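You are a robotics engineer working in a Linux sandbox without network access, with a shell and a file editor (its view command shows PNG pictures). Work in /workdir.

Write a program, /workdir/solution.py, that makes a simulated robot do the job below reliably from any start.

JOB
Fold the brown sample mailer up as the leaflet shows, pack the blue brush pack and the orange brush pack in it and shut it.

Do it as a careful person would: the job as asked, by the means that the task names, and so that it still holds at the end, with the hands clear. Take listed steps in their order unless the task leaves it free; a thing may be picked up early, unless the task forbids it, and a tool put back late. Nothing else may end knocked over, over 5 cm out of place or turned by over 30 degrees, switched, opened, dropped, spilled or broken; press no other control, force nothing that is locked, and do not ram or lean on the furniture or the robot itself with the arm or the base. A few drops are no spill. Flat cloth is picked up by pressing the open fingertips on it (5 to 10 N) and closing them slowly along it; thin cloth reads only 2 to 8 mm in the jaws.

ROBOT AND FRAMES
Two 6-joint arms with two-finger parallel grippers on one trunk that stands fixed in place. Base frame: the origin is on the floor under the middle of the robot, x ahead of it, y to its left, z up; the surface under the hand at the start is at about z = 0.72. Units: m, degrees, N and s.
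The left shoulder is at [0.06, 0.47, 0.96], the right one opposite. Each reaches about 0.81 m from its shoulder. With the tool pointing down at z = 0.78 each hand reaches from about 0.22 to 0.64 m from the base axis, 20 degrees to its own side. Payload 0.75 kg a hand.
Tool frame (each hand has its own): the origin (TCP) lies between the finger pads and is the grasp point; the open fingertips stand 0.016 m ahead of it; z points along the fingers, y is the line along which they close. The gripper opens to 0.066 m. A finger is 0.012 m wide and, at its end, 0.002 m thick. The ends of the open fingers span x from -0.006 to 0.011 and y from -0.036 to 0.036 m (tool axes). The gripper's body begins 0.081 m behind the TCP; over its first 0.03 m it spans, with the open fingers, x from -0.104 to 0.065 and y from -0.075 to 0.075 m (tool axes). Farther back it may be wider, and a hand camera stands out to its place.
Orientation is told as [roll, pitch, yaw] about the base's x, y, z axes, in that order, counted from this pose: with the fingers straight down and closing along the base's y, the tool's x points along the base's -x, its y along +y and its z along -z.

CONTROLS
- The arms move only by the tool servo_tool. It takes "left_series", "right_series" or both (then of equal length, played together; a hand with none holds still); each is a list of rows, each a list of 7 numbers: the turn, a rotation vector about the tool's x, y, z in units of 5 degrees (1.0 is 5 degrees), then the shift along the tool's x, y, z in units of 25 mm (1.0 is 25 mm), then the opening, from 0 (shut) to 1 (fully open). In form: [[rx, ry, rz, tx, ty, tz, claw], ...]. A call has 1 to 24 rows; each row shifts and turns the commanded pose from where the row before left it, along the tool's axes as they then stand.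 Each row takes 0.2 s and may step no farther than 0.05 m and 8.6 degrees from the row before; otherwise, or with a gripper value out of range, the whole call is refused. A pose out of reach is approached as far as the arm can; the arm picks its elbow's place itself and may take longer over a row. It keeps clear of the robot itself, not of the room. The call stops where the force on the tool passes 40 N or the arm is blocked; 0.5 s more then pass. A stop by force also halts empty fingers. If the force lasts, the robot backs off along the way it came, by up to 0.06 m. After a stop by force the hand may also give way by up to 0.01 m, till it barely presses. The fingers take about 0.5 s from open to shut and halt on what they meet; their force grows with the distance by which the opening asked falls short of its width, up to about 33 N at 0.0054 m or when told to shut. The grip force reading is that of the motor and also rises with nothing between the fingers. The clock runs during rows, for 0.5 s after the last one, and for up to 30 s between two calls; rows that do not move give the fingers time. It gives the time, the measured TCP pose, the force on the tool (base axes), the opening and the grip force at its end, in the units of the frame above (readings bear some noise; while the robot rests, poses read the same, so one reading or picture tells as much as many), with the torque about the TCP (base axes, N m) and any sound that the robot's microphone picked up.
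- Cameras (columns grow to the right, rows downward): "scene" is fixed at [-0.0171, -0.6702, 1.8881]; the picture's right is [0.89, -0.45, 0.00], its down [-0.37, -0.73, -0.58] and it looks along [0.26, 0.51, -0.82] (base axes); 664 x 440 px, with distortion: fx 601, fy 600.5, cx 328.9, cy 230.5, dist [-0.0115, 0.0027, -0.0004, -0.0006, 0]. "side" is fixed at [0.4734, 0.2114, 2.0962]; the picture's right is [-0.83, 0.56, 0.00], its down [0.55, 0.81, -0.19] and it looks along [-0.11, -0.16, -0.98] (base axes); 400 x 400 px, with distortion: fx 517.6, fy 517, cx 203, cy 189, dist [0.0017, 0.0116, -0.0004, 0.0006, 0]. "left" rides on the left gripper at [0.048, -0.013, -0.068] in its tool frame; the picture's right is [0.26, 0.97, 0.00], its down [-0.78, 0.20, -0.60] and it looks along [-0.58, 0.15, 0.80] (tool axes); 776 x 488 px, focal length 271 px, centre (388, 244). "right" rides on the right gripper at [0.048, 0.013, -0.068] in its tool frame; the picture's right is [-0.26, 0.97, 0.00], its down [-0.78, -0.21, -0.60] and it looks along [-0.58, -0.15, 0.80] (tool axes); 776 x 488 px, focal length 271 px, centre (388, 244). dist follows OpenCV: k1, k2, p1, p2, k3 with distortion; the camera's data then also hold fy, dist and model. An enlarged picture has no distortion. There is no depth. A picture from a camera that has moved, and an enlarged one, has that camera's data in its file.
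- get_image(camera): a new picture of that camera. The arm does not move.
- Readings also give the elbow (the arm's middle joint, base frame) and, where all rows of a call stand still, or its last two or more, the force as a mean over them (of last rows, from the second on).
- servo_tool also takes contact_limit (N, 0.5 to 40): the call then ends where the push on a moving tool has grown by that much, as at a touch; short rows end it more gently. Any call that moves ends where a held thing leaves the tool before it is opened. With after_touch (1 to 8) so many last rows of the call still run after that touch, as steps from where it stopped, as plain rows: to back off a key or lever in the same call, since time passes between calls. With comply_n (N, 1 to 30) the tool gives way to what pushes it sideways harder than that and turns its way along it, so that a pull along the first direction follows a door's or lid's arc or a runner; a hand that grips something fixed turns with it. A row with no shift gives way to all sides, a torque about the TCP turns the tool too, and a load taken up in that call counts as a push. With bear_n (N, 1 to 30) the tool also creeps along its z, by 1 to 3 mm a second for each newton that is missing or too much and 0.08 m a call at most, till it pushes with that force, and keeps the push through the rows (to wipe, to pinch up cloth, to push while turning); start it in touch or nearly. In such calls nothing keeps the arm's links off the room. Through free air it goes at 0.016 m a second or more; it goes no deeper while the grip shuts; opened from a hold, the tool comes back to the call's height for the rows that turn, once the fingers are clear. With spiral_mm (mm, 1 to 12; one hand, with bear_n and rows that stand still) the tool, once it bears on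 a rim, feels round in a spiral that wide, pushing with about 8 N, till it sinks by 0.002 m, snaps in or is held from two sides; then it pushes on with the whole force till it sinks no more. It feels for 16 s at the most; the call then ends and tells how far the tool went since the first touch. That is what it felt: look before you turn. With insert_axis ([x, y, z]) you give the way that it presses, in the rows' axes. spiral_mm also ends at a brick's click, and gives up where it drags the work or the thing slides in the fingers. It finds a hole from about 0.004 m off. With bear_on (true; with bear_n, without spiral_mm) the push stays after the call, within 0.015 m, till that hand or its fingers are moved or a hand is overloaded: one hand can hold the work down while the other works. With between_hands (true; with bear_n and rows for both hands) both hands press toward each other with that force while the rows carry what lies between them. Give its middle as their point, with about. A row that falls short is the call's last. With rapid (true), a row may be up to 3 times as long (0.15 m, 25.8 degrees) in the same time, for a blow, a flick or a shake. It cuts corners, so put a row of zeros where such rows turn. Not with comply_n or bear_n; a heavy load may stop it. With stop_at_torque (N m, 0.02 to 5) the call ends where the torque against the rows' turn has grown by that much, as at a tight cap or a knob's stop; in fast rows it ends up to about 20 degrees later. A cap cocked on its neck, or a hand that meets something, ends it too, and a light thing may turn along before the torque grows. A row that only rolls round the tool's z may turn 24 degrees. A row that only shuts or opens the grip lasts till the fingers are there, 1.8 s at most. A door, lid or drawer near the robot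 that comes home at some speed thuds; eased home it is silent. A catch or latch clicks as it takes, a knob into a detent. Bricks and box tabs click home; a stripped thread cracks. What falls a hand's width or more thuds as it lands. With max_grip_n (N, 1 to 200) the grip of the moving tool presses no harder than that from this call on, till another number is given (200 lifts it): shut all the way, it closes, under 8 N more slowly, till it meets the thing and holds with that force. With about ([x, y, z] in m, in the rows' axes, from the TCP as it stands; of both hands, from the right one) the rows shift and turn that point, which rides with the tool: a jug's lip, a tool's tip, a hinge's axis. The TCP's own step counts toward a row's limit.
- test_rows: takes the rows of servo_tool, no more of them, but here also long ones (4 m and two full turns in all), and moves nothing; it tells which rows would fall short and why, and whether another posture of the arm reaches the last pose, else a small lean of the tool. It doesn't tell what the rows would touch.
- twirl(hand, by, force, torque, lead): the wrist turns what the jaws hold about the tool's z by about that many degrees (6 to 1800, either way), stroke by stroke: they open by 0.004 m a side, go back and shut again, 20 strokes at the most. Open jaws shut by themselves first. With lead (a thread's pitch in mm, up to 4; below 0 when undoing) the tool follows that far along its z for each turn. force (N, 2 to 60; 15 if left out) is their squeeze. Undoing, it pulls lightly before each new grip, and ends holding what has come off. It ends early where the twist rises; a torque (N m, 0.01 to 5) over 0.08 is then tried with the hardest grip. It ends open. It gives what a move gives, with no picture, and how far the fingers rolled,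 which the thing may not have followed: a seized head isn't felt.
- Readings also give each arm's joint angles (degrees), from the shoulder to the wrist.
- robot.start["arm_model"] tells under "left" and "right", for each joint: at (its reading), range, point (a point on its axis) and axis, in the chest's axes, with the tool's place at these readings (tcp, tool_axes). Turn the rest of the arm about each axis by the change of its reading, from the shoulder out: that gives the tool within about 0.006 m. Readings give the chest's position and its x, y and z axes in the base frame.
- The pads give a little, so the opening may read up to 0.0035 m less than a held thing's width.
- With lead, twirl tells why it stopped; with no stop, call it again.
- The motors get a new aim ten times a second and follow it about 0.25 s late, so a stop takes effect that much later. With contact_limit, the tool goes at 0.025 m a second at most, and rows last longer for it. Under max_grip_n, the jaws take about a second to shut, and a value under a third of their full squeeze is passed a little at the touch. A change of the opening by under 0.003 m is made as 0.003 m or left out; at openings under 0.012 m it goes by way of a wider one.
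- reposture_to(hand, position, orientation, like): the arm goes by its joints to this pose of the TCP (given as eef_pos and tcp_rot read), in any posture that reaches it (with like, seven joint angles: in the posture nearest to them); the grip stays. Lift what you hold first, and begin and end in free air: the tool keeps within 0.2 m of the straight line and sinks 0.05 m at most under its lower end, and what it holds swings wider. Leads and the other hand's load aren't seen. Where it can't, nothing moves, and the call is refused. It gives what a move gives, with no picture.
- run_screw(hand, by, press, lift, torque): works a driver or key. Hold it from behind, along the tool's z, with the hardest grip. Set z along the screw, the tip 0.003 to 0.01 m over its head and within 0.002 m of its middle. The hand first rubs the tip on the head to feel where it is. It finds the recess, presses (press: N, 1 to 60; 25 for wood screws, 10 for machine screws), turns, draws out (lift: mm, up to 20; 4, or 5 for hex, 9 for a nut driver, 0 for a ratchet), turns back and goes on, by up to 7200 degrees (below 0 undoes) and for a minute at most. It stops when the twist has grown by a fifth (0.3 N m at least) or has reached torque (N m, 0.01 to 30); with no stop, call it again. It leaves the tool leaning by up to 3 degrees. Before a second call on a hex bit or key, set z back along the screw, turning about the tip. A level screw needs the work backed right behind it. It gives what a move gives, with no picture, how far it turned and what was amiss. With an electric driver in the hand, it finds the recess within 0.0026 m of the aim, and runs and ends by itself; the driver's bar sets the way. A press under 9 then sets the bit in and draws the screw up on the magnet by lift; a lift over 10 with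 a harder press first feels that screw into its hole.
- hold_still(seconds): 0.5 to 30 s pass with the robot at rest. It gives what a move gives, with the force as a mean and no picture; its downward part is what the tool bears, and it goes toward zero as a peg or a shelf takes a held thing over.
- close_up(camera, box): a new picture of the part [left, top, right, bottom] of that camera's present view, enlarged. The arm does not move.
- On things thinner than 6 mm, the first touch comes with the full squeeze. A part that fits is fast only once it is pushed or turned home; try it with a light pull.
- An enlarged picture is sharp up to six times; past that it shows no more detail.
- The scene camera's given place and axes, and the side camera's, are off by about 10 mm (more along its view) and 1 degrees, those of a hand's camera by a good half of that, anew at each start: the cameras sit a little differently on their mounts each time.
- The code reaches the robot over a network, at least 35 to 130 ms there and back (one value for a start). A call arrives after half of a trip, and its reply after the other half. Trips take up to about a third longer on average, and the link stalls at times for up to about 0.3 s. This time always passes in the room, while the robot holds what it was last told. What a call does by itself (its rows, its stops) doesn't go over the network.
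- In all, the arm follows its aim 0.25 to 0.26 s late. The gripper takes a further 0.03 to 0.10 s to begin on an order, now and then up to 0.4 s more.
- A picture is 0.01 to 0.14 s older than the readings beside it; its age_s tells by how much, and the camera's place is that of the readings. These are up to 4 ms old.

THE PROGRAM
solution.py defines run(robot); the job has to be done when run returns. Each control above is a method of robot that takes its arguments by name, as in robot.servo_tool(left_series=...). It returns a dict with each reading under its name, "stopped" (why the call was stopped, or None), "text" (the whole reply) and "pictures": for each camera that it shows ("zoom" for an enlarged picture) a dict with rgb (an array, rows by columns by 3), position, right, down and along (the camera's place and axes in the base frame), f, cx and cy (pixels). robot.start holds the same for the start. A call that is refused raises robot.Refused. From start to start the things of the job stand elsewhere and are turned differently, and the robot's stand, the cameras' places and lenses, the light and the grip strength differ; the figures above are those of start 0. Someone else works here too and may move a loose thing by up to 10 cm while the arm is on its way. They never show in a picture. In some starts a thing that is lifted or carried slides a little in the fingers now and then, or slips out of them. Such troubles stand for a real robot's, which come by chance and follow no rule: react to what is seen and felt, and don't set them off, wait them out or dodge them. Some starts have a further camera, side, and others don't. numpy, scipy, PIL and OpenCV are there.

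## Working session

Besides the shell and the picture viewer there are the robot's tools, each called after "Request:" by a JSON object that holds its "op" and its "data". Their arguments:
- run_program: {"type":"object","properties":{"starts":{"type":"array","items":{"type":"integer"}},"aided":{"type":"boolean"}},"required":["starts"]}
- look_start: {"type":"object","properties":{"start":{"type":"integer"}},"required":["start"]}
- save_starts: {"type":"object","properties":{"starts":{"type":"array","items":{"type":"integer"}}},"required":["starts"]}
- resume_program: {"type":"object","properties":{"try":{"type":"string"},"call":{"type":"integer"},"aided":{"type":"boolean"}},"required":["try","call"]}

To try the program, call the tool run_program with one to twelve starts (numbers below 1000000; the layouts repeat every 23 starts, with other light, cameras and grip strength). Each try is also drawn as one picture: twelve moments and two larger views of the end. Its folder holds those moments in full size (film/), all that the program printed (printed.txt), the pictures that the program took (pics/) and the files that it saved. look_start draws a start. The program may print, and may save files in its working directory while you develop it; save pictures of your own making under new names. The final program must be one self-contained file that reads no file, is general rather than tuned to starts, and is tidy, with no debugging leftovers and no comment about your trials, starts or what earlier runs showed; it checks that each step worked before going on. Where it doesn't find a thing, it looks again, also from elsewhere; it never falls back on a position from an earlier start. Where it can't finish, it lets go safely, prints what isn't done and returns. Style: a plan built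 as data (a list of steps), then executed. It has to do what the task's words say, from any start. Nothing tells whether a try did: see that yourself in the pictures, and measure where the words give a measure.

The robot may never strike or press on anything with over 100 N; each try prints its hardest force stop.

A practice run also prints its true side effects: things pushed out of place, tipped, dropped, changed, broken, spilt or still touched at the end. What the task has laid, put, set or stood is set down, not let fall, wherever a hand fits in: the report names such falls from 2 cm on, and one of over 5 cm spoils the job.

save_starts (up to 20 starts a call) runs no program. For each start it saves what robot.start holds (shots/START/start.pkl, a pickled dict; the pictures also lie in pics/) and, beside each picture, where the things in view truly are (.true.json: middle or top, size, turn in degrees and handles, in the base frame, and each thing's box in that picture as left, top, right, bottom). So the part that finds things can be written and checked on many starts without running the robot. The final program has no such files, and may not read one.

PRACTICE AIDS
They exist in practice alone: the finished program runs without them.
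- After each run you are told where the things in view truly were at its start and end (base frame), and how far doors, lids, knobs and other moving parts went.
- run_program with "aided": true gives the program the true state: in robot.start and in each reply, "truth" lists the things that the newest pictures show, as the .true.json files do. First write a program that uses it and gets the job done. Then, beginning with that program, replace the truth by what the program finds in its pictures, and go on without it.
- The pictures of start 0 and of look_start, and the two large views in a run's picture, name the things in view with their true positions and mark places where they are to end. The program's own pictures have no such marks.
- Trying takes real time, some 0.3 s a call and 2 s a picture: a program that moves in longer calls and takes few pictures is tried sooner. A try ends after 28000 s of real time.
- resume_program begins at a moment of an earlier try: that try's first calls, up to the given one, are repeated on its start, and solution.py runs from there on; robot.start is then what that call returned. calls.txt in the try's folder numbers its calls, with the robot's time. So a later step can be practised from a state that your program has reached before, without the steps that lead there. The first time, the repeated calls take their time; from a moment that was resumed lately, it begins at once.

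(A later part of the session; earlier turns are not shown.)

```bash
cd /workdir/dev; sed -n 251,485p steps.py
```

```text
    return find_place(b,P,(0.345,0.05,3),(0.02,0.04,8),[front_need(b,'left'),front_need(b,'right',True),('right',[wall_jaws(b,'right',21,-6,8,most=20)])],0.008)
def pack_place(b):
    """a route to where the tray is clear of the lid"""
    return find_place(b,outline(b.ang,0.008),(0.355,0.155,3),(0.02,0.03,6),[front_need(b,h) for h in HANDS],0.008)
def slide(b,h,place):
    """carry the held mailer to a place and see that it got there"""
    carry(b,h,place(b)); bear_down(b,h); look(b,OTHER[h],'back')
def turn_ear(b,h,wall):
    """push an ear in with the fingertips, far past square, and let it come back"""
    s=SIDE[h]; e=1 if wall=='back' else -1; panel=wall[0]+'ear'+h[0].upper(); start=b.ang[panel]
    def at(a,gap=0,rise=0):
        P=point(panel,{**b.ang,panel:a},(e*78,s*np.interp(a,[25,70],[129 if wall=='back' else 124,128]),-4.5-gap))
        return poke(b,P+UPWARD*rise,{panel:a},[panel])
    way=steer(b,h,[poke(b,np.array([e*84,s*158,48]),{},[panel]),at(start,12,4)]+[at(a) for a in np.linspace(start,157+4*min(b.attempt,2),9)]+[at(a) for a in (130,105,86)]+[at(86,14,4),poke(b,np.array([e*15,s*140,55]),{panel:86},[panel])])
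    approach(b,h,way[0],60); b.note('start',h)
    b.move(h,way[1:11],step=0.012,ang=6); b.note('ear in',h,az=90*s,el=50,half=0.17); b.wait(4)
    b.move(h,way[11:],step=0.02,ang=7); leave(b,h,55); b.note('ear done',h); b.ang[panel]=91; look(b,h,panel,wall)
def chain(h): return [k+h[0].upper() for k in ('outer','top','inner')]
def on_flap(h,r,*angles,X=6): return point(chain(h)[2],dict(zip(chain(h),angles)),(X,SIDE[h]*r,-1.35))
def flap_finger(b,h,which,P,up,width):
    """a station for the upper (1) or lower (-1) finger of a hand that comes from the side"""
    s=SIDE[h]; return leaned(b,np.array(P,float),np.array([0,s*cos(up),sin(up)]),which*np.array([0,-s*sin(up),cos(up)]),width,dict.fromkeys(chain(h),0),most=32)
def raise_wall(b,h):
    """tip the mailer with the holding hand, get a finger under the side flap and lift the outer wall"""
    s=SIDE[h]; g=OTHER[h]; finger=lambda *v:flap_finger(b,h,-1,*v); level=b.arm[g].goal
    enter=[finger((-24,s*y,z),45,66) for y,z in ((241,13),(208,11))]
    rise=[finger(on_flap(h,r,*A),up,66) for r,A,up in ((172,(12,1,1),42),(168,(30,2,1),38),(170,(50,3,2),32),(174,(72,4,3),28),(180,(90,9,6),26))]
    way=steer(b,h,enter+rise+[finger((6,s*y,z),up,66) for y,z,up in ((150,68,26),(215,60,30),(240,75,34))])
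    b.bear(g,0); b.move(g,[(*tipped(b,*level),0)]); approach(b,h,way[0],50,10); b.note('before',h)
    b.move(h,way[1:2],step=0.008); b.note('in',h); b.bear(g,10); b.move(g,[(*level,0)])
    b.move(h,way[2:7],step=0.008); b.note('up',h); b.wait(2); b.move(h,way[7:],step=0.016); leave(b,h,70); b.note('raised',h); b.ang[chain(h)[0]]=47; look(b,h,chain(h)[0])
def square(b,h):
    """push the back wall upright by the lid and let it come back slowly, so that its ears lie low"""
    s=SIDE[h]; start=b.ang['back']+b.ang['lid']
    def at(a,gap=0,out=0): A={'back':min(a-b.ang['lid'],91),'lid':max(a-91,b.ang['lid'])}; return poke(b,point('lid',A,(208,s*(68+out),-3-gap)),A,['lid','tuck','wing'+h[0].upper()])
    way=steer(b,h,[at(start,22,25),at(start,14),at(90),at(99),at(90),at(80),at(80,10,25)],rigid=True)
    approach(b,h,way[0],40,20); b.move(h,way[1:4],step=0.012); b.note('pushed',h,az=90,el=10); b.wait(1)
    b.move(h,way[4:6],step=0.005); b.move(h,way[6:]); leave(b,h,40,20); b.ang['back']=84; look(b,h,'back')
def wall_jaws(b,h,low,lean,width,outer=90,most=36):
    """a station with the outer fingertip on the outer wall and the jaws across the rolled wall"""
    s=SIDE[h]; n=h[0].upper(); P=point('outer'+n,{'outer'+n:outer},(4,s*(92+low),-1.35+min(0,lean)*0.2)); lean+=90-outer
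    return leaned(b,P,np.array([0,s*sin(lean),cos(lean)]),np.array([0,s*cos(lean),-sin(lean)]),width,dict.fromkeys(chain(h)+['fear'+n,'bear'+n],0),most=most,step=4,pivot=20)
def wring(b,h):
    """pinch the double wall and lean the hand inward, which shears the inner wall down till its tab clicks"""
    s=SIDE[h]; g=OTHER[h]; b.jaws(h,12); a=b.arm[h]; p,R=a.goal; level=b.arm[g].goal; y=R[:,1]*np.sign(R[:,1]@b.M[:,1]*s); pivot=p+(y*4-R[:,2]*14)/1000; foot=b.c+b.M[:,1]*s*0.095
    def about(at,t,p,R): turn=ex(b.M[:,0]*s*t*RAD); return at+turn@(p-at),turn@R
    for t in (12,18,20):
        leant=about(pivot,t,p-y*(30*sin(max(t-6,0)))/2000,R); options=[about(foot,-tip,*leant) for tip in range(t+1)]
        tip=int(np.argmax(room_near(b,h,*map(np.array,zip(*options)),a.qg)[1][:t+1]>3)); b.jaws(h,0,18)
        if tip: b.bear(g,0)
        b.move(h,[(*options[tip],0)],step=0.004,ang=3,other=tip and [(*about(foot,-tip,*level),0)]); b.fine('wrung %d'%tip,h); b.jaws(h,a.width+6); b.fine('eased',h)
        if tip: b.bear(g,10); b.move(h,[(p,R,a.claw)],other=[(*level,0)])
        if 'click' in b.heard: break
        b.move(h,[(p,R,16)])
    b.move(h,[(p,R,32)])
def roll_wall(b,h):
    """roll the wall top and the inner wall over the ears, between the jaws"""
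    s=SIDE[h]; X=4; finger=lambda *v:flap_finger(b,h,*v); on=lambda *v:on_flap(h,*v,X=X); jaws=lambda *v:wall_jaws(b,h,*v)
    if b.ang['back']<84.5 or b.attempt or not b.latched: square(b,h)
    def pinch(bend,d,low,outer=90,slack=0):
        top=min(90,0.8*bend); y,z=(on(163+d,90,top,bend-top)-[0,s*94.6,low])[1:]; return jaws(low,np.degrees(np.arctan2(z,-s*y)),np.hypot(y,z)+slack,outer)
    outer,top,inner=[b.ang[k] for k in chain(h)]; fresh=top+inner<60
    if fresh:
        enter=[finger(-1,(X,s*250,35),36,32),finger(1,(X,s*205,58),36,32)]+[finger(1,on(192,*A),up,w) for A,up,w in (((48,3,2),32,36),((70,6,4),27,42),((88,12,8),22,46))]
        enter+=[pinch(*w) for w in ((45,30,52),(68,31,50),(90,32,44))]
    else: enter=[pinch(105,34,41,a,slack) for a,slack in ((outer-12,26),(outer,16),(72,8))]
    way=steer(b,h,enter+[pinch(*w) for w in ((105,34,41),(120,37,37),(135,41,31),(148,46,26))]+[jaws(21,-6,w) for w in (28,20,14,8)]); b.heard=''
    approach(b,h,way[0],*((70,10) if fresh else (30,40))); b.note('before',h)
    for part in (way[1:-8],way[-8:-3],way[-3:]): b.move(h,part,step=0.008,max_grip_n=200); b.fine('roll',h)
    wring(b,h); leave(b,h,50,50); b.note('side done',h,az=200)
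    b.ang.update(zip(chain(h),(90,82,98) if 'click' in b.heard else (52,38,70))); look(b,h,*chain(h))
def latched(b,h):
    """whether a side wall was seen to stand rolled in"""
    outer,top,inner=[b.ang[k] for k in chain(h)]
    if outer>80 and top+inner>155: b.latched.add(h); b.ang.update(zip(chain(h),(90,82,98)))
    return h in b.latched
Load=namedtuple('Load','corners way_back')
def boxed(b,name):
    """the corners of a pack as last seen (mm, mailer frame)"""
    return (pack_corners(b.packs[name])-b.c)@b.M*1000
def packed(b,name):
    """whether a pack was seen to lie inside, clear of where the wings and the tuck flap go"""
    if name not in b.packs: return False
    P=boxed(b,name)
    return (abs(P)<[58,90,58]).all() and abs(P[:,1].mean())<9+b.attempt and P[:,0].min()>-44-b.attempt
def pack_way(b,h,pack,place,lean,tilts):
    """the waypoints that take a pack to a place (mm, mailer frame), far end first and with the hand leaning away from the lid"""
    M=upright(pack.axes); wide=2*pack.half[0]
    ways=[(M@ex([0,0,end*np.pi]),attitude(np.array([0,-sin(t),cos(t)]),np.array([0,m,0.])),ex([0,side*RAD,0]),ex([-tilt*RAD,0,0])@ex([0,-lean*RAD,0]),np.array([0,y,pack.half[2]-11]),((t-30)/18)**2+(side/4)**2+((tilt-tilts[0])/3)**2+(y/50)**2)
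          for end in (0,1) for t in range(6,55,8) for m in (1,-1) for side in (0,7,-7,14,-14) for tilt in tilts for y in (-42,-20)]
    E,R,S,T,grip,dislike=map(np.array,zip(*ways)); turn=lambda R,P:np.einsum('nij,nj->ni',R,P); low=abs(T[:,2])@pack.half
    pick=lambda rise,width:(pack.centre+turn(E,grip+UPWARD*(rise+abs(S[:,2,:1])*wide/4)-S@R@[4,0,16])/1000,E@S@R,width,{},(),dislike*(rise==0))
    put=lambda P:(b.c+(turn(T,grip-R@[4,0,16])+P+UPWARD*low[:,None])@b.M.T/1000,b.M@T@R,wide+6,{},(),0)
    aside=put((-20,-250,80)); lifted=pick(50 if (pack.centre-b.c)@b.M[:,1]<-0.15 else 95,wide)
    return steer(b,h,[pick(0,wide+20),lifted,(aside[0],*lifted[1:]),aside]+[put(np.add(place,over)) for over in ((-20,0,85),(-4,0,55),0)],keep=1200,rigid=True,turn=180)
def stopover(b):
    """a free place on the table between the hands (mm, mailer frame)"""
    places=block(range(-80,121,10),range(-420,-199,10),(1,)); room=block((-35,0,35),np.linspace(-75,75,7),(0,))
    for place in places[np.argsort(np.linalg.norm(places-[-20,-250,0],axis=1))]:
        if tray_gap(b,placed((place+room)[:,:2]/1000,pose_of(b)))>0.012: return place
    raise Short('no free place on the table')
def two_tips(b,P,width):
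    """a station for both fingertips, side by side along the packs, round a point inside the mailer"""
    return leaned(b,P+np.array([0,width/2,0]),np.array([-sin(12),0,cos(12)]),np.array([0,1.,0]),width,{},most=20,step=4)
def drag_pack(b,h,name):
    """draw a pack away from the walls with two fingertips on its top"""
    P=boxed(b,name); top=P[np.argsort(P[:,2])[4:]].mean(0); shift=np.array([max(0,-35-P[:,0].min()),-top[1],0]); del b.packs[name]; top[0]=np.clip(top[0],-18,22)
    way=steer(b,h,[two_tips(b,Q,30) for Q in ((top[0]-10,top[1],78),top+UPWARD*4,top+shift)],rigid=True)
    approach(b,h,way[0],40); b.move(h,way[1:2]); b.press(h,(0,0,-4)); b.move(h,[b.here(h,shift*(1+5/max(np.linalg.norm(shift),5)))],step=0.003); b.note('dragged',h,az=180,el=70); leave(b,h,40,60)
def carry_pack(b,h,name,X,lean):
    """pick a pack up and set it down in the mailer or, where no grip serves at both ends, on the table nearer to it"""
    a=b.arm[h]; pack=b.packs.pop(name); wide=2*pack.half[0]
    try: way=pack_way(b,h,pack,(X,-1,4),lean,(4,8,12,16))
    except Short: way=pack_way(b,h,pack,stopover(b),0,(0,))
    hover(b,h,way[0],60); b.want(name); worth,near=fit_pack(b,[snap(b,h)],name,pack); b.found(name,near,worth); turn=upright(near.axes)@upright(pack.axes).T
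    if worth<0.3 or np.linalg.norm((near.centre-pack.centre)[:2])>0.012 or turn[0,0]<cos(10): raise Short('the %s has been moved'%name)
    way[:2]=[(np.r_[near.centre[:2],pack.centre[2]]+turn@(p-pack.centre),turn@R,*rest) for p,R,*rest in way[:2]]
    b.move(h,way[:1],step=0.015,free=True); b.jaws(h,0,18); b.note('pack gripped',h); p,R=a.pose; corners=(pack_corners(near)-p)@R
    for i,w in enumerate(way[1:],1):
        if not wide-6<a.width<wide+6: raise Short('the %s is not in the jaws'%name)
        b.load=Load(corners,shut_jaws(way[i-1::-1]))
        if i==len(way)-2: glance(b,h)
        b.move(h,shut_jaws([w]),step=0.008 if i==len(way)-1 else 0.02,ang=7,resume=False)
    b.note('pack down',h,az=-90,el=10); b.load=None; b.send({h:[(a.qc,width) for width in wide+np.array([-3,1,5,8])]})
    b.move(h,[b.here(h,(0,0,25)),b.here(h,(-10,0,90))]); b.note('pack in',h,az=180,el=70)
def pack_in(b,h,name,X,lean):
    """bring a pack to its place in the mailer, wherever it lies"""
    look(b,h,'back','lid'); pack=locate_pack(b,h,name,b.packs[name].centre if name in b.packs else b.tray)
    if packed(b,name): return
    if over_floor(b,pack): home(b,h); h=OTHER[h]; drag_pack(b,h,name)
    else: carry_pack(b,h,name,X,lean)
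    look(b,h); locate_pack(b,h,name,b.c)
def at_back(b,name):
    """whether a pack was seen to leave room for another in front of it"""
    return name in b.packs and boxed(b,name)[:,0].min()>8-3*b.attempt
def push_back(b,h,name):
    """push a pack against the back wall with two fingertips"""
    if name not in b.packs or b.attempt: locate_pack(b,h,name,b.c)
    if at_back(b,name): return
    P=boxed(b,name); face=max(P[:,0].min(),-14); del b.packs[name]; at=lambda X,z:two_tips(b,(X,P[:,1].mean(),z),44)
    way=steer(b,h,[at(face-12,72),at(face-11,40),at(face-10,13)]+[at(X,13) for X in np.linspace(face-6,7,3)]+[at(0,20),at(-8,75)],turn=20)
    approach(b,h,way[0],40); b.move(h,way[1:6],step=0.006); b.note('pushed',h,az=90,el=20); b.move(h,way[6:]); leave(b,h,30); look(b,h); locate_pack(b,h,name,b.c)
def beside(b,h,panel,A,P,width,finger,leans,best,pushed=()):
    """a station for a hand that comes from the side with its jaws across a panel of the lid"""
    s=SIDE[h]; options=[(t,m) for t in leans for m in (1,-1)]; turn=panel_frames(A)[0][NAMES.index(panel)]
    ways=[b.tip(P,turn@(sin(t),s*cos(t),0),turn@(m*cos(t),-m*s*sin(t),0),width,None if finger is None else turn@(0,0,finger)) for t,m in options]
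    return np.array([w[0] for w in ways]),np.array([w[1] for w in ways]),width,A,pushed,np.array([((t-best)/20)**2 for t,m in options])
def fold_tuck(b,h):
    """take the tuck flap by its edge and bend it over"""
    s=SIDE[h]; back,lid,start=[b.ang[k] for k in ('back','lid','tuck')]
    def at(a,width=0,Y=60):
        A={'back':back,'tuck':a,'lid':lid+np.interp(a-start,[0,30],[0,4])}; station=beside(b,h,'tuck',A,point('tuck',A,(242,s*Y,0)),width,None,range(-16,49,8),8)
        return (*station[:3],{**A,'tuck':a+180},(),station[5])
    way=steer(b,h,[at(start,36,100),at(start,36)]+[at(a) for a in np.linspace(start,112+4*min(b.attempt,3),7)[1:]]+[at(66),at(66,30),at(66,30,100)],rigid=True)
    approach(b,h,way[0],30,20); b.move(h,way[1:2]); b.jaws(h,0,30); b.note('flap gripped',h,az=200)
    b.move(h,way[2:8],step=0.008,ang=6); b.note('flap folded',h,az=200); b.wait(3); b.move(h,way[8:],ang=6); leave(b,h,30,20); b.note('flap done',h); b.ang['tuck']=63; look(b,h,'tuck','lid')
def fold_wing(b,h):
    """push a wing in with one finger and squeeze it against the lid with the other behind"""
    s=SIDE[h]; name='wing'+h[0].upper(); back,lid,start=[b.ang[k] for k in ('back','lid',name)]
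    def at(a,width=66,gap=0,out=0,give=0):
        A={'back':back,name:a,'lid':lid+give}; return beside(b,h,'lid',A,point(name,A,(172,s*(124+out),-2.5-gap)),width,1,range(-8,41,8),16,[name])
    push=[at(a,give=np.interp(a-start,[0,20,70,110],[0,6,6,0])*(start<60)) for a in np.linspace(start,128,7)]
    way=steer(b,h,[at(start,gap=16,out=30),at(start,gap=14)]+push+[at(160,15.5-1.5*b.attempt*(start>60)),at(120),at(90),at(90,gap=25)],rigid=True)
    approach(b,h,way[0],30,20); b.move(h,way[1:9]); b.note('wing in',h,az=90*s,el=60); b.move(h,way[9:10],step=0.005,max_grip_n=200); b.note('wing over',h,az=90*s,el=60); b.wait(5)
    b.move(h,way[10:],step=0.015); leave(b,h,30,40); b.note('wing done',h); b.ang[name]=93; look(b,h,name,'lid')
def shut_lid(b,h):
    """take the lid and its flap between the fingers, bring them down with the flap inside the front wall, and press them home"""
    s=SIDE[h]; look(b,h,'lid','tuck'); lid,flap=b.ang['lid']+b.ang['back']-90,b.ang['tuck']
    def vee(lid,flap,gap=0,width=None,roll=0):
        A={'back':b.ang['back'],'lid':lid+90-b.ang['back'],'tuck':flap}; rear,front=point('lid',A,(182.1,s*45,-1.35)),point('tuck',A,(246.1,s*45,-1.35))
        across=ex([0,roll*RAD,0])@unit(rear-front); up=np.cross(across,[0,1.,0])
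        return leaned(b,rear+up*gap,unit(up+[0,s,0]),across,width or np.linalg.norm(rear-front),A,['lid','tuck'],scale=30)
    fold=[vee(a,np.interp(a,[lid,max(44,lid+1)],[flap,114])) for a in np.linspace(lid,66,8)]; down=vee(90,90,0,66,45)
    way=steer(b,h,[vee(lid,flap,25,66),vee(lid,flap,3,66),*fold,vee(68,100,0,50,10),vee(76,96,0,66,25),vee(84,92,0,66,36),down] if lid<72 else [vee(90,90,45,66,45),down])
    approach(b,h,way[0],30,20); b.move(h,way[1:3]); b.note('vee',h,az=90*s,el=5)
    for part in (way[3:10],way[10:]):
        if part: b.move(h,part,step=0.007,max_grip_n=200); b.note('shutting',h,az=-90*s,el=5)
    for force in (6,14,20):
        b.press(h,(0,0,-force),2); b.note('pressed',h); b.shut=b.finger(h,(1,0,0))[2]<70.5+0.5*b.attempt
        if b.shut: break
    b.wait(5); leave(b,h,60); b.note('shut',h,az=200); b.ang.update(lid=90,tuck=90); look(b,h,'lid','tuck',views=2); b.note('later',h)
def back_off(b):
    """set a held pack back, open both hands and lift them clear"""
    for a in b.arm.values(): a.goal=a.pose; a.qg=a.q.copy(); a.cmd=a.rp,a.rR; a.qc=a.q.copy(); a.bear=np.zeros(3)
    acts=[lambda:b.move('right',b.load.way_back,step=0.015,ang=7,resume=False)] if b.load and b.arm['right'].width>10 else []
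    for h in sorted(HANDS,key=lambda h:bool(b.holder) and h==HOLDS[b.holder].hand):
        low=b.arm[h].goal[0][2]<TABLE+0.25; acts+=[lambda h=h:b.jaws(h,min(66,b.arm[h].width+24))]
        acts+=[lambda h=h:b.move(h,[b.here(h,back=40)]),lambda h=h:b.move(h,[b.here(h,(0,0,60))])]*int(low)+[lambda h=h:home(b,h)]
    for act in acts:
        try: act()
        except (Short,b.r.Refused) as why: print('  while backing off:',why)
    b.holder=b.load=None
Step=namedtuple('Step','what act args holder hinges done')
def past(**angles):
    """a check that hinges were seen beyond these angles"""
    return lambda b:all(b.ang[k]>a for k,a in angles.items())
def ear_step(h,wall):
    ear=wall[0]+'ear'+h[0].upper(); return Step('turn the %s %s ear in'%(h,wall),turn_ear,(h,wall),OTHER[h]+(' lid' if wall=='back' else ' front'),[ear],past(**{ear:84}))
def raise_step(h): return Step('raise the %s outer wall'%h,raise_wall,(h,),OTHER[h]+' front',chain(h),past(**{chain(h)[0]:32}))
def roll_step(h): return Step('roll the %s wall in'%h,roll_wall,(h,),OTHER[h]+' front',chain(h),lambda b:latched(b,h))
def pack_step(name,X,lean): return Step('pack the '+name,pack_in,('right',name,X,lean),None,(),lambda b:packed(b,name))
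PLAN=[Step('find the mailer and the tray',survey,(),None,(),lambda b:b.seen is not None),
 Step('fold the front wall up',front_wall,('left',),None,['front'],past(front=70)),
 Step('lift a back ear',lift_ear,('left',),'pin',['bearL'],past(bearL=14)),
 Step('raise the back wall',raise_back,('left',),'pin',['back','bearL'],past(back=35)),
 Step('crease the back wall',press_back,('left',),'pin',['back'],lambda b:b.ang['back']>82-3*b.attempt),
 Step('bring the mailer near',slide,('left',ear_place),'left lid',(),arrived),
 ear_step('right','back'),ear_step('left','back'),ear_step('left','front'),
 Step('shift the mailer for its right side',slide,('left',flap_place),'left front',(),arrived),ear_step('right','front'),raise_step('right'),
 Step('draw the mailer near',slide,('left',wall_place),'left front',(),arrived),raise_step('left'),roll_step('left'),roll_step('right'),
 Step('make room for packing',slide,('left',pack_place),'left front',(),arrived),
 pack_step(PACKS[0],6,24),Step('push the %s to the back'%PACKS[0],push_back,('left',PACKS[0]),None,(),lambda b:at_back(b,PACKS[0])),pack_step(PACKS[1],-11,12),
 Step('fold the tuck flap',fold_tuck,('right',),'left front',['tuck'],lambda b:b.ang['tuck']>58-3*b.attempt),
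 Step('fold the right wing',fold_wing,('right',),'left front',['wingR'],past(wingR=86)),
 Step('fold the left wing',fold_wing,('left',),'side',['wingL'],past(wingL=86)),
 Step('shut the lid',shut_lid,('left',),None,['lid','tuck'],lambda b:b.shut and b.ang['lid']>82 and b.ang['tuck']>75)]
def attempt(b,step):
    """do one step till its check is met; after a mishap, back off and look again, and bring the mailer back within reach"""
    slides=[other for other in PLAN[:PLAN.index(step)] if other.act is slide]; crowded=0; b.target=None
    for b.attempt in range(5):
        try:
            if b.astray:
                back_off(b)
                if b.seen is not None: look(b,HANDS[1-b.attempt%2],*step.hinges,'wingL','wingR',views=2)
                b.astray=False
                if step.done(b): return True
                if crowded and slides: hold_by(b,slides[-1].holder if crowded%2 else 'left lid'); slide(b,*slides[-1].args); b.target=None
            hold_by(b,step.holder)
            if step.args and not step.holder: home(b,OTHER[step.args[0]])
            step.act(b,*step.args)
            if step.done(b): return True
            print('  not yet')
        except Exception as why:
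            b.failed(why); print('  stopped:',why); b.astray=True; crowded=(crowded+1)*isinstance(why,NoWay)
    return False
```

```bash
cd /workdir/dev; cat see.py look.py | cut -c1-330
```

```text
from scipy.optimize import least_squares
from scipy.spatial import ConvexHull
from scipy.linalg import block_diag
PACKS=('blue brush pack','orange brush pack')
def block(xs,ys,zs): return np.array([(x,y,z) for x in xs for y in ys for z in zs],float)
def finger_parts(width):
    """convex parts of both fingers (mm, tool frame)"""
    tip=np.vstack([block((-1,10),(0,2),(16,)),block((-9,14),(0,10.6),(-4,)),block((-24,21),(2,27),(-40,))])
    root=np.vstack([block((-24,24),(2,26),(-34,)),block((-26,26),(2,33),(-46,-72))])
    return [(P+[0,width/2,0])*[1,s,1] for P in (tip,root) for s in (1,-1)]
def arm_parts(a,q=None):
    """convex parts of an arm (m, base frame)"""
    p,R,J=fk(a.h,(a.q if q is None else q)+a.cal[:6],True); y=-13*SIDE[a.h]
    hand=finger_parts(a.width if q is None else 66)+[block((-32,32),(-80,80),(-104,-68)),block((-108,0),(-30,30),(-150,-78)),block((20,72),(y-22,y+22),(-110,-64)),block((-45,45),(-48,48),(-240,-100))]
    cube=block(*[(-0.05,0.05)]*3)
    return [p+P@R.T/1000 for P in hand]+[np.vstack([J[i][0]+cube,J[k][0]+cube]) for i,k in ((1,2),(2,4))]
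class View:
    """a picture, the place it was taken from, and its distance map to the outline of the brown board"""
    def __init__(s,pic,R,p):
        s.f,s.centre,s.R,s.p=pic['f'],np.array([pic['cx'],pic['cy']]),R,p; s.read=R,p; s.rgb=pic['rgb']; s.size=np.array(s.rgb.shape[1::-1])
        s.log=np.log(cv2.GaussianBlur(s.rgb.astype(np.float32),(0,0),0.8)+5); s.blind=np.zeros(s.rgb.shape[:2],np.uint8)
    def pixels(s,P,pose=None):
        R,p=pose or (s.R,s.p); d=(P-p)@R
        return s.centre+s.f*d[...,:2]/np.maximum(d[...,2:],1e-3)
    def fill(s,mask,P,grow=0):
        """paint a convex body"""
        if ((P-s.p)@s.R[:,2]<0.006).any():
            P=(P[:,None,None]+(P[None]-P[:,None])[:,:,None]*np.linspace(0,0.5,12)[:,None]).reshape(-1,3); P=P[(P-s.p)@s.R[:,2]>0.006]
        if len(P)>2:
            hull=cv2.convexHull(np.round(s.pixels(P)*16).astype(np.int32)); cv2.fillConvexPoly(mask,hull,1,shift=4)
            if grow: cv2.polylines(mask,[hull],True,1,2*grow,shift=4)
    def at(s,image,uv,outside=0):
        return map_coordinates(image,[uv[...,1],uv[...,0]],order=1,cval=outside,output=np.float32)
    def free(s,P):
        uv=s.pixels(P); return (s.at(s.blind,uv,1)==0)&((P-s.p)@s.R[:,2]>0.02)&(uv>4).all(-1)&(uv<s.size-5).all(-1)
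    def cast(s):
        """the colour cast, taken from the board on the table"""
        P=block(np.arange(0.2,0.62,0.004),np.arange(-0.15,0.5,0.004),[TABLE]); uv=s.pixels(P[s.free(P)]).astype(int); c=s.log[uv[:,1],uv[:,0]]
        c=c[:,:1]-c[:,1:]; c=c[(c[:,1]>0.33)&(c[:,1]<0.8)]
        if len(c)<200: return None
        counts,bins=np.histogram(c[:,1],np.arange(0.33,0.8,0.02))
        return np.median(c[abs(c[:,1]-bins[counts.argmax()])<0.06],axis=0)-[0.19,0.45]
    def sort_colours(s,cast):
        green,s.warm=np.moveaxis(s.log[...,:1]-s.log[...,1:]-cast.astype(np.float32),-1,0)
        fits=np.minimum.reduce([s.warm-0.22,1.05-s.warm,0.16-abs(green-0.42*s.warm),s.log[...,0]-3.0])
        s.brown=cv2.morphologyEx((fits>0).astype(np.uint8),cv2.MORPH_OPEN,np.ones((3,3)))
        s.distance=distance_map(np.where(cv2.dilate(s.brown,np.ones((3,3)))>0,fits,-0.2)); s.shade=s.log[...,1].copy()
        blue=(s.warm<-0.25)&(green<-0.05)&(s.log[...,2]>3); orange=((s.warm>1.15)|(green-0.3*s.warm>0.17)&(s.warm>0.45))&(s.log[...,0]>3.5)
        s.colour={name:cv2.morphologyEx((m&(s.blind==0)).astype(np.uint8),cv2.MORPH_OPEN,np.ones((2,2))) for name,m in zip(PACKS,(blue,orange))}
        s.vote=np.where(s.blind|blue|orange|(s.log[...,0]<3.2),0,2.*s.brown-1)[::3,::3]
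    def ground(s,uv,height):
        """the points at a height that these pixels show"""
        rays=np.c_[(uv-s.centre)/s.f,np.ones(len(uv))]@s.R.T
        return s.p+rays*((height-s.p[2])/np.minimum(rays[:,2],-0.01))[:,None]
    def shows(s,P,pose,angles):
        """which points neither the robot nor the mailer hides"""
        M,c=turned(pose); return s.free(P)&~hidden((P-c)@M,(s.p-c)@M,*panel_frames(angles),np.full(len(P),-1))
def distance_map(level):
    """signed distance (px) from the border of the region where level is positive"""
    inside=cv2.morphologyEx((cv2.resize(level,None,fx=2,fy=2)>0).astype(np.uint8),cv2.MORPH_CLOSE,np.ones((5,5)))
    d=cv2.distanceTransform(1-inside,cv2.DIST_L2,5)-cv2.distanceTransform(inside,cv2.DIST_L2,5)
    return cv2.resize((d-0.5*np.sign(d))/2,None,fx=0.5,fy=0.5,interpolation=cv2.INTER_AREA).clip(-300,300)
def locate(view,mask,shapes,height,centre,reach,yaws,cell=0.004):
    """where flat shapes (mm) match a mask best: x, y, yaw, the share that matches and the share in view"""
    half=int(max(np.abs(P).max() for P in shapes)*1.3/1000/cell)+5; n=half+int(reach/cell); u=np.arange(-n,n+1)*cell
    G=block(centre[0]+u,centre[1]+u,[height]).reshape(len(u),len(u),3); seen=view.free(G).astype(np.float32); vote=(view.at(mask,view.pixels(G))*2-1)*seen; best=(-np.inf,)
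    for yaw in yaws:
        shape=np.zeros((2*half+1,)*2,np.uint8)
        for P in shapes: cv2.fillPoly(shape,[np.round((placed(P/1000,(0,0,yaw))[:,::-1]/cell+half)*16).astype(np.int32)],1,shift=4)
        template=(2.*shape-cv2.dilate(shape,np.ones((7,7)))).astype(np.float32); score=cv2.matchTemplate(vote,template,cv2.TM_CCORR)
        i,k=np.unravel_index(score.argmax(),score.shape)
        if score[i,k]>best[0]: best=score[i,k],np.array([*G[i+half,k+half,:2],yaw]),(seen[i:i+2*half+1,k:k+2*half+1]*abs(template)).sum(),abs(template).sum()
    return best[1],best[0]/max(best[2],1),best[2]/best[3]
def placed(P,pose): return P@ex([0,0,pose[2]])[:2,:2].T+pose[:2]
def turned(pose): return ex([0,0,pose[2]]),np.array([*pose[:2],TABLE])
OUTLINES=[np.array(PANELS[n][3],float) for n in NAMES]
def board_points(pose,angles,panels,P):
    """flat points of panels, in the base frame"""
    Rs,ts=panel_frames(angles); M,c=turned(pose)
    return (np.einsum('nij,nj->ni',Rs[panels],P)+ts[panels])@M.T+c
SOLIDS=[np.array([(*p,z) for p in o[ConvexHull(o).vertices] for z in (-1.35,1.35)])/1000 for o in OUTLINES]
def silhouette(view,pose,angles):
    mask=np.zeros_like(view.blind); Rs,ts=panel_frames(angles); M,c=turned(pose)
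    for P,R,t in zip(SOLIDS,Rs,ts): view.fill(mask,(P@R.T+t)@M.T+c)
    return mask
def rim(view,pose,angles):
    """the edge points (panel, flat point) that this view shows against something else than the mailer"""
    where=lambda P:board_points(pose,angles,S_PANEL,P); lift=np.array([0,0,THICK/2]); W=where(S_POINT); uv=view.pixels(W)
    along=view.pixels(where(S_POINT+S_DIR*0.001))-uv; normal=along[:,::-1]*[1,-1]/(np.linalg.norm(along,axis=1)[:,None]+1e-9)
    side=lambda P:np.sign(((view.pixels(where(P))-uv)*normal).sum(1))[:,None]
    normal=normal*side(S_POINT+S_OUT*0.001); P=S_POINT+lift*side(S_POINT+lift); uv=view.pixels(where(P)); mask=silhouette(view,pose,angles)
    keep=view.free(W)&(view.at(mask,uv+2.5*normal)<0.3)&(view.at(mask,uv+6*normal)<0.3)
    return S_PANEL[keep],P[keep]
def fit_camera(view,pose):
    """move a view's camera till the flat blank's outline fits; gives the fit's weight matrix, or None"""
    found,match,share=locate(view,view.brown,OUTLINES,TABLE,pose[:2],0.08,pose[2]+np.radians(np.arange(-12,13,2)))
    if match<0.6 or share<0.15: return None
    (M,c),(M1,c1)=turned(pose),turned(found); view.R,view.p=M@M1.T@view.R,c+M@M1.T@(view.p-c1)
    for scale in (6,2,0.7):
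        P=board_points(pose,{},*rim(view,pose,{})); pivot=P.mean(0) if len(P) else c
        moved=lambda x:(ex(x[:3])@view.R,pivot+ex(x[:3])@(view.p-pivot)+x[3:])
        fit=least_squares(lambda x:np.r_[view.at(view.distance,view.pixels(P,moved(x-1)),50),(x[:3]-1)/0.05,(x[3:]-1)/0.02],np.ones(6),loss='cauchy',f_scale=scale,x_scale=[.01]*3+[.002]*3,diff_step=1e-4,max_nfev=25)
        view.R,view.p=moved(fit.x-1)
    good=abs(fit.fun[:-6])<1.5
    if good.sum()<60 or good.mean()<0.65: return None
    T=np.eye(6); T[3:,:3]=np.cross(np.eye(3),view.p-pivot).T
    spread=T@np.linalg.inv(fit.jac.T@fit.jac)@T.T+np.diag([0.001]*3+[0.0003]*3)**2
    return np.linalg.cholesky(np.linalg.inv(spread)).T

def snap(b,h):
    """a picture from a hand's camera"""
    a=b.arm[h]; reply=b.r.get_image(camera=h); b.upd(reply); view=View(reply['pictures'][h],*a.camera()); view.q=a.q.copy()
    for P in arm_parts(a)[:4]: view.fill(view.blind,P,4 if a.shots else 14)
    for P in arm_parts(b.arm[OTHER[h]]): view.fill(view.blind,P,4)
    if b.load and h=='right': p,R=a.pose; view.fill(view.blind,p+b.load.corners@R.T,10)
    if a.cast is None: a.cast=view.cast()
    view.sort_colours(np.array([0.05,0.1]) if a.cast is None else a.cast); b.keep(view,h)
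    return view
def solve_arms(b):
    """the joint and camera offsets of both arms, and the blank's place, that explain all shots"""
    def misfit(x):
        cals=dict(zip(HANDS,x[:24].reshape(2,12))); M,c=turned(x[24:]); out=[(x[24:]-pose_of(b))/[0.03,0.03,0.05]]
        for h,cal in cals.items():
            R0,p0=ex(cal[6:9])@MOUNT[h][1],MOUNT[h][0]+cal[9:]; out.append(cal/np.repeat([1,3,0.008,0.007],3))
            for q,Rc,pc,weight in b.arm[h].shots:
                p,R=fk(h,q+cal[:6]); out.append(weight@np.r_[rv(M.T@R@R0@Rc.T),(p+R@p0-c)@M-pc])
        return np.concatenate(out)
    scale=np.r_[np.tile(np.repeat([1,1,0.01,0.003],3),2),0.003,0.003,0.01]; x0=np.r_[b.arm['left'].cal,b.arm['right'].cal,pose_of(b)]
    x=x0+scale*(least_squares(lambda u:misfit(x0+scale*(u-1)),np.ones(len(x0)),loss='soft_l1',f_scale=1.5,diff_step=1e-3,max_nfev=20).x-1)
    for h,cal in zip(HANDS,x[:24].reshape(2,12)): a=b.arm[h]; a.cal=cal; a.goal=fk(h,a.qg+cal[:6])
    set_pose(b,x[24:])
def shots_apart(b):
    """how far (mm) the shots disagree about the blank's place"""
    corners=block((-0.1,0.1),(-0.1,0.1),(0,)); errors=[]
    for a in b.arm.values():
        for q,Rc,pc,_ in a.shots: R,p=a.camera(q); errors.append(np.linalg.norm((corners-pc)@Rc@R.T+p-b.c-corners@b.M.T,axis=1).mean()*1000)
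    b.note('shots %s'%np.round(errors,1))
    return max(errors)
def add_shot(b,h,view):
    weight=fit_camera(view,pose_of(b)); a=b.arm[h]; b.log(weight is None,'   no shot',h)
    if weight is not None:
        T=np.kron(np.eye(2),b.M); a.shots.append((view.q,b.M.T@view.R,(view.p-b.c)@b.M,weight@T)); solve_arms(b)
def fkv(h,Q):
    """tool positions and axes, elbows and wrists for rows of joint angles"""
    sg=SIDE[h]; a=np.radians(Q); turn=lambda seq,*v:Rot.from_euler(seq,np.stack(v,1)).as_matrix()
    elbow=[.06,.47*sg,.96]+turn('ZY',-sg*a[:,0],a[:,1])@[.06,0,.3]; F=turn('ZY',-sg*a[:,0],a[:,1]+a[:,2]); wrist=elbow+F[:,:,2]*FORE
    R=F@turn('ZYZ',-sg*a[:,3],a[:,4],-sg*a[:,5]); return wrist+R[:,:,2]*HAND,R,elbow,wrist
def arm_points(b,h,Q,width):
    p,R,elbow,wrist=fkv(h,Q+b.arm[h].cal[:6]); hand=np.vstack([block((4,),(-width/2,width/2),(16,)),hand_points(h,width)]); hand=hand[hand[:,2]>-230]
    links=elbow[:,None]+(wrist-elbow)[:,None]*np.linspace(0,1,6)[:,None]
    return np.concatenate([p[:,None]+hand@R.transpose(0,2,1)/1000,(links[:,:,None]+block(*[(-0.035,0.035)]*3)).reshape(len(Q),-1,3)],1)
def gaps(b,h,Q,width):
    """how far (mm) an arm at these joint angles keeps from everything around it"""
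    P=arm_points(b,h,Q,width); x,y,z=np.moveaxis(P,-1,0); g=b.arm[OTHER[h]]; other=cKDTree(arm_points(b,g.h,g.qg[None],g.claw)[0])
    leaflet=np.maximum.reduce([b.leaflet[0]+0.25*(z-TABLE)-x,abs(y-b.leaflet[1])-0.28,z-1.08]); tray=np.maximum(np.hypot(x-b.tray[0],y-b.tray[1])-0.13,z-TABLE-0.022)
    room=np.minimum.reduce([np.maximum(x-0.16,z-0.835),leaflet,tray,np.maximum(0.53-y,z-0.83)]).min(1)*1000; apart=other.query(P[:,::3],distance_upper_bound=0.1)[0].min(1)*1000-25
    gap,through=clearance((P-b.c)@b.M*1000,b.ang,nearest=0)
    return np.minimum.reduce([room,apart,gap-through])
def travel(b,h,q,width=None,want=22):
    """go by the joints, round whatever is in the way"""
    a=b.arm[h]; width=a.claw if width is None else width; q0=a.qg
    def raised(q):
        p,R=fk(h,q+a.cal[:6]); Q,spare=room_near(b,h,p+[(0,0,0.07),(-0.03,0,0.15),(0,0.1*SIDE[h],0.1)],np.array([R]*3),q)
        return [[]]+[[v] for v in Q[:3][spare[:3]>0]]+[[np.r_[q[0],min(q[1],-5),95,q[3:]]]]
    ways=[np.array([q0,*u,*v,q]) for u in raised(q0) for v in raised(q)]+[np.array([q0,np.r_[HOME[h],q0[3:]],np.r_[HOME[h],q[3:]],q])]
    length=lambda w:np.abs(np.diff(w,axis=0)*[2,2,2,1,1,1]).max(1).sum(); best=(-np.inf,None); ends=gaps(b,h,np.array([q0,q]),max(width,a.claw))
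    for way in sorted(ways,key=length):
        Q=np.vstack([np.linspace(u,v,int(np.abs((v-u)*[3,3,3,1,1,0.7]).max()/7)+2) for u,v in zip(way,way[1:])]); tips=fkv(h,Q)[0]
        need=np.minimum(want,np.min([e-2+150*np.linalg.norm(tips-t,axis=1) for e,t in zip(ends,tips[[0,-1]])],axis=0)); spare=(gaps(b,h,Q,max(width,a.claw))-need).min()
        if spare>best[0]: best=spare,way
        if spare>=0: break
    b.log(best[0]<-5 or len(best[1])>2,'   travel',h,len(best[1]),'%.0f'%best[0],ends.round())
    for v in best[1][1:]: b.swing(h,v)
    if abs(width-a.claw)>1: b.jaws(h,width)
def viewpoints(b,h,targets,distances,count=500):
    """joint angles from which the hand's camera sees a target above its fingers"""
    rng=np.random.default_rng(0); R=ATTITUDES[rng.integers(len(ATTITUDES),size=8*count)]; a=b.arm[h]
    p=np.array(targets)[rng.integers(len(targets),size=len(R))]-R@unit([-0.22,0,1])*rng.choice(distances,len(R))[:,None]-R@MOUNT[h][0]
    q,spare=room_near(b,h,p,R,a.qg); q=q[:len(p)][(spare[:len(p)]>8)&(abs(q[:len(p),4])>15)][:count]
    if not len(q): raise Short('the %s camera finds no viewpoint'%h)
    return q
def gather(b,h,count):
    """take pictures of the flat blank in postures that differ as much as they can, and calibrate the arm from them"""
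    a=b.arm[h]; Q=viewpoints(b,h,[b.c+b.M@(x,y*SIDE[h],0) for x,y in ((0,0.03),(0.04,0.1),(-0.03,0.1))],(0.17,0.21,0.26,0.32)); Q=Q[gaps(b,h,Q,66)>(30 if a.shots else 50)]
    p,R=fkv(h,Q)[:2]; apart=lambda q:np.linalg.norm((Q-q)*[3,3,3,1,1.5,0.8],axis=1); tried=[shot[0] for shot in a.shots]; want=len(tried)+count
    for _ in range(count+4):
        worth=np.min([apart(q) for q in tried],axis=0)-0.25*apart(a.qg) if a.shots else 600*p[:,2]-300*R[:,2,2]-0.5*apart(a.qg)+sum(np.minimum(apart(q),60) for q in tried)
        tried.append(Q[worth.argmax()])
        try: travel(b,h,tried[-1],66,30)
        except Short: continue
        add_shot(b,h,snap(b,h))
        if len(a.shots)==want: return
    raise Short('the %s camera does not find the flat mailer'%h)
```

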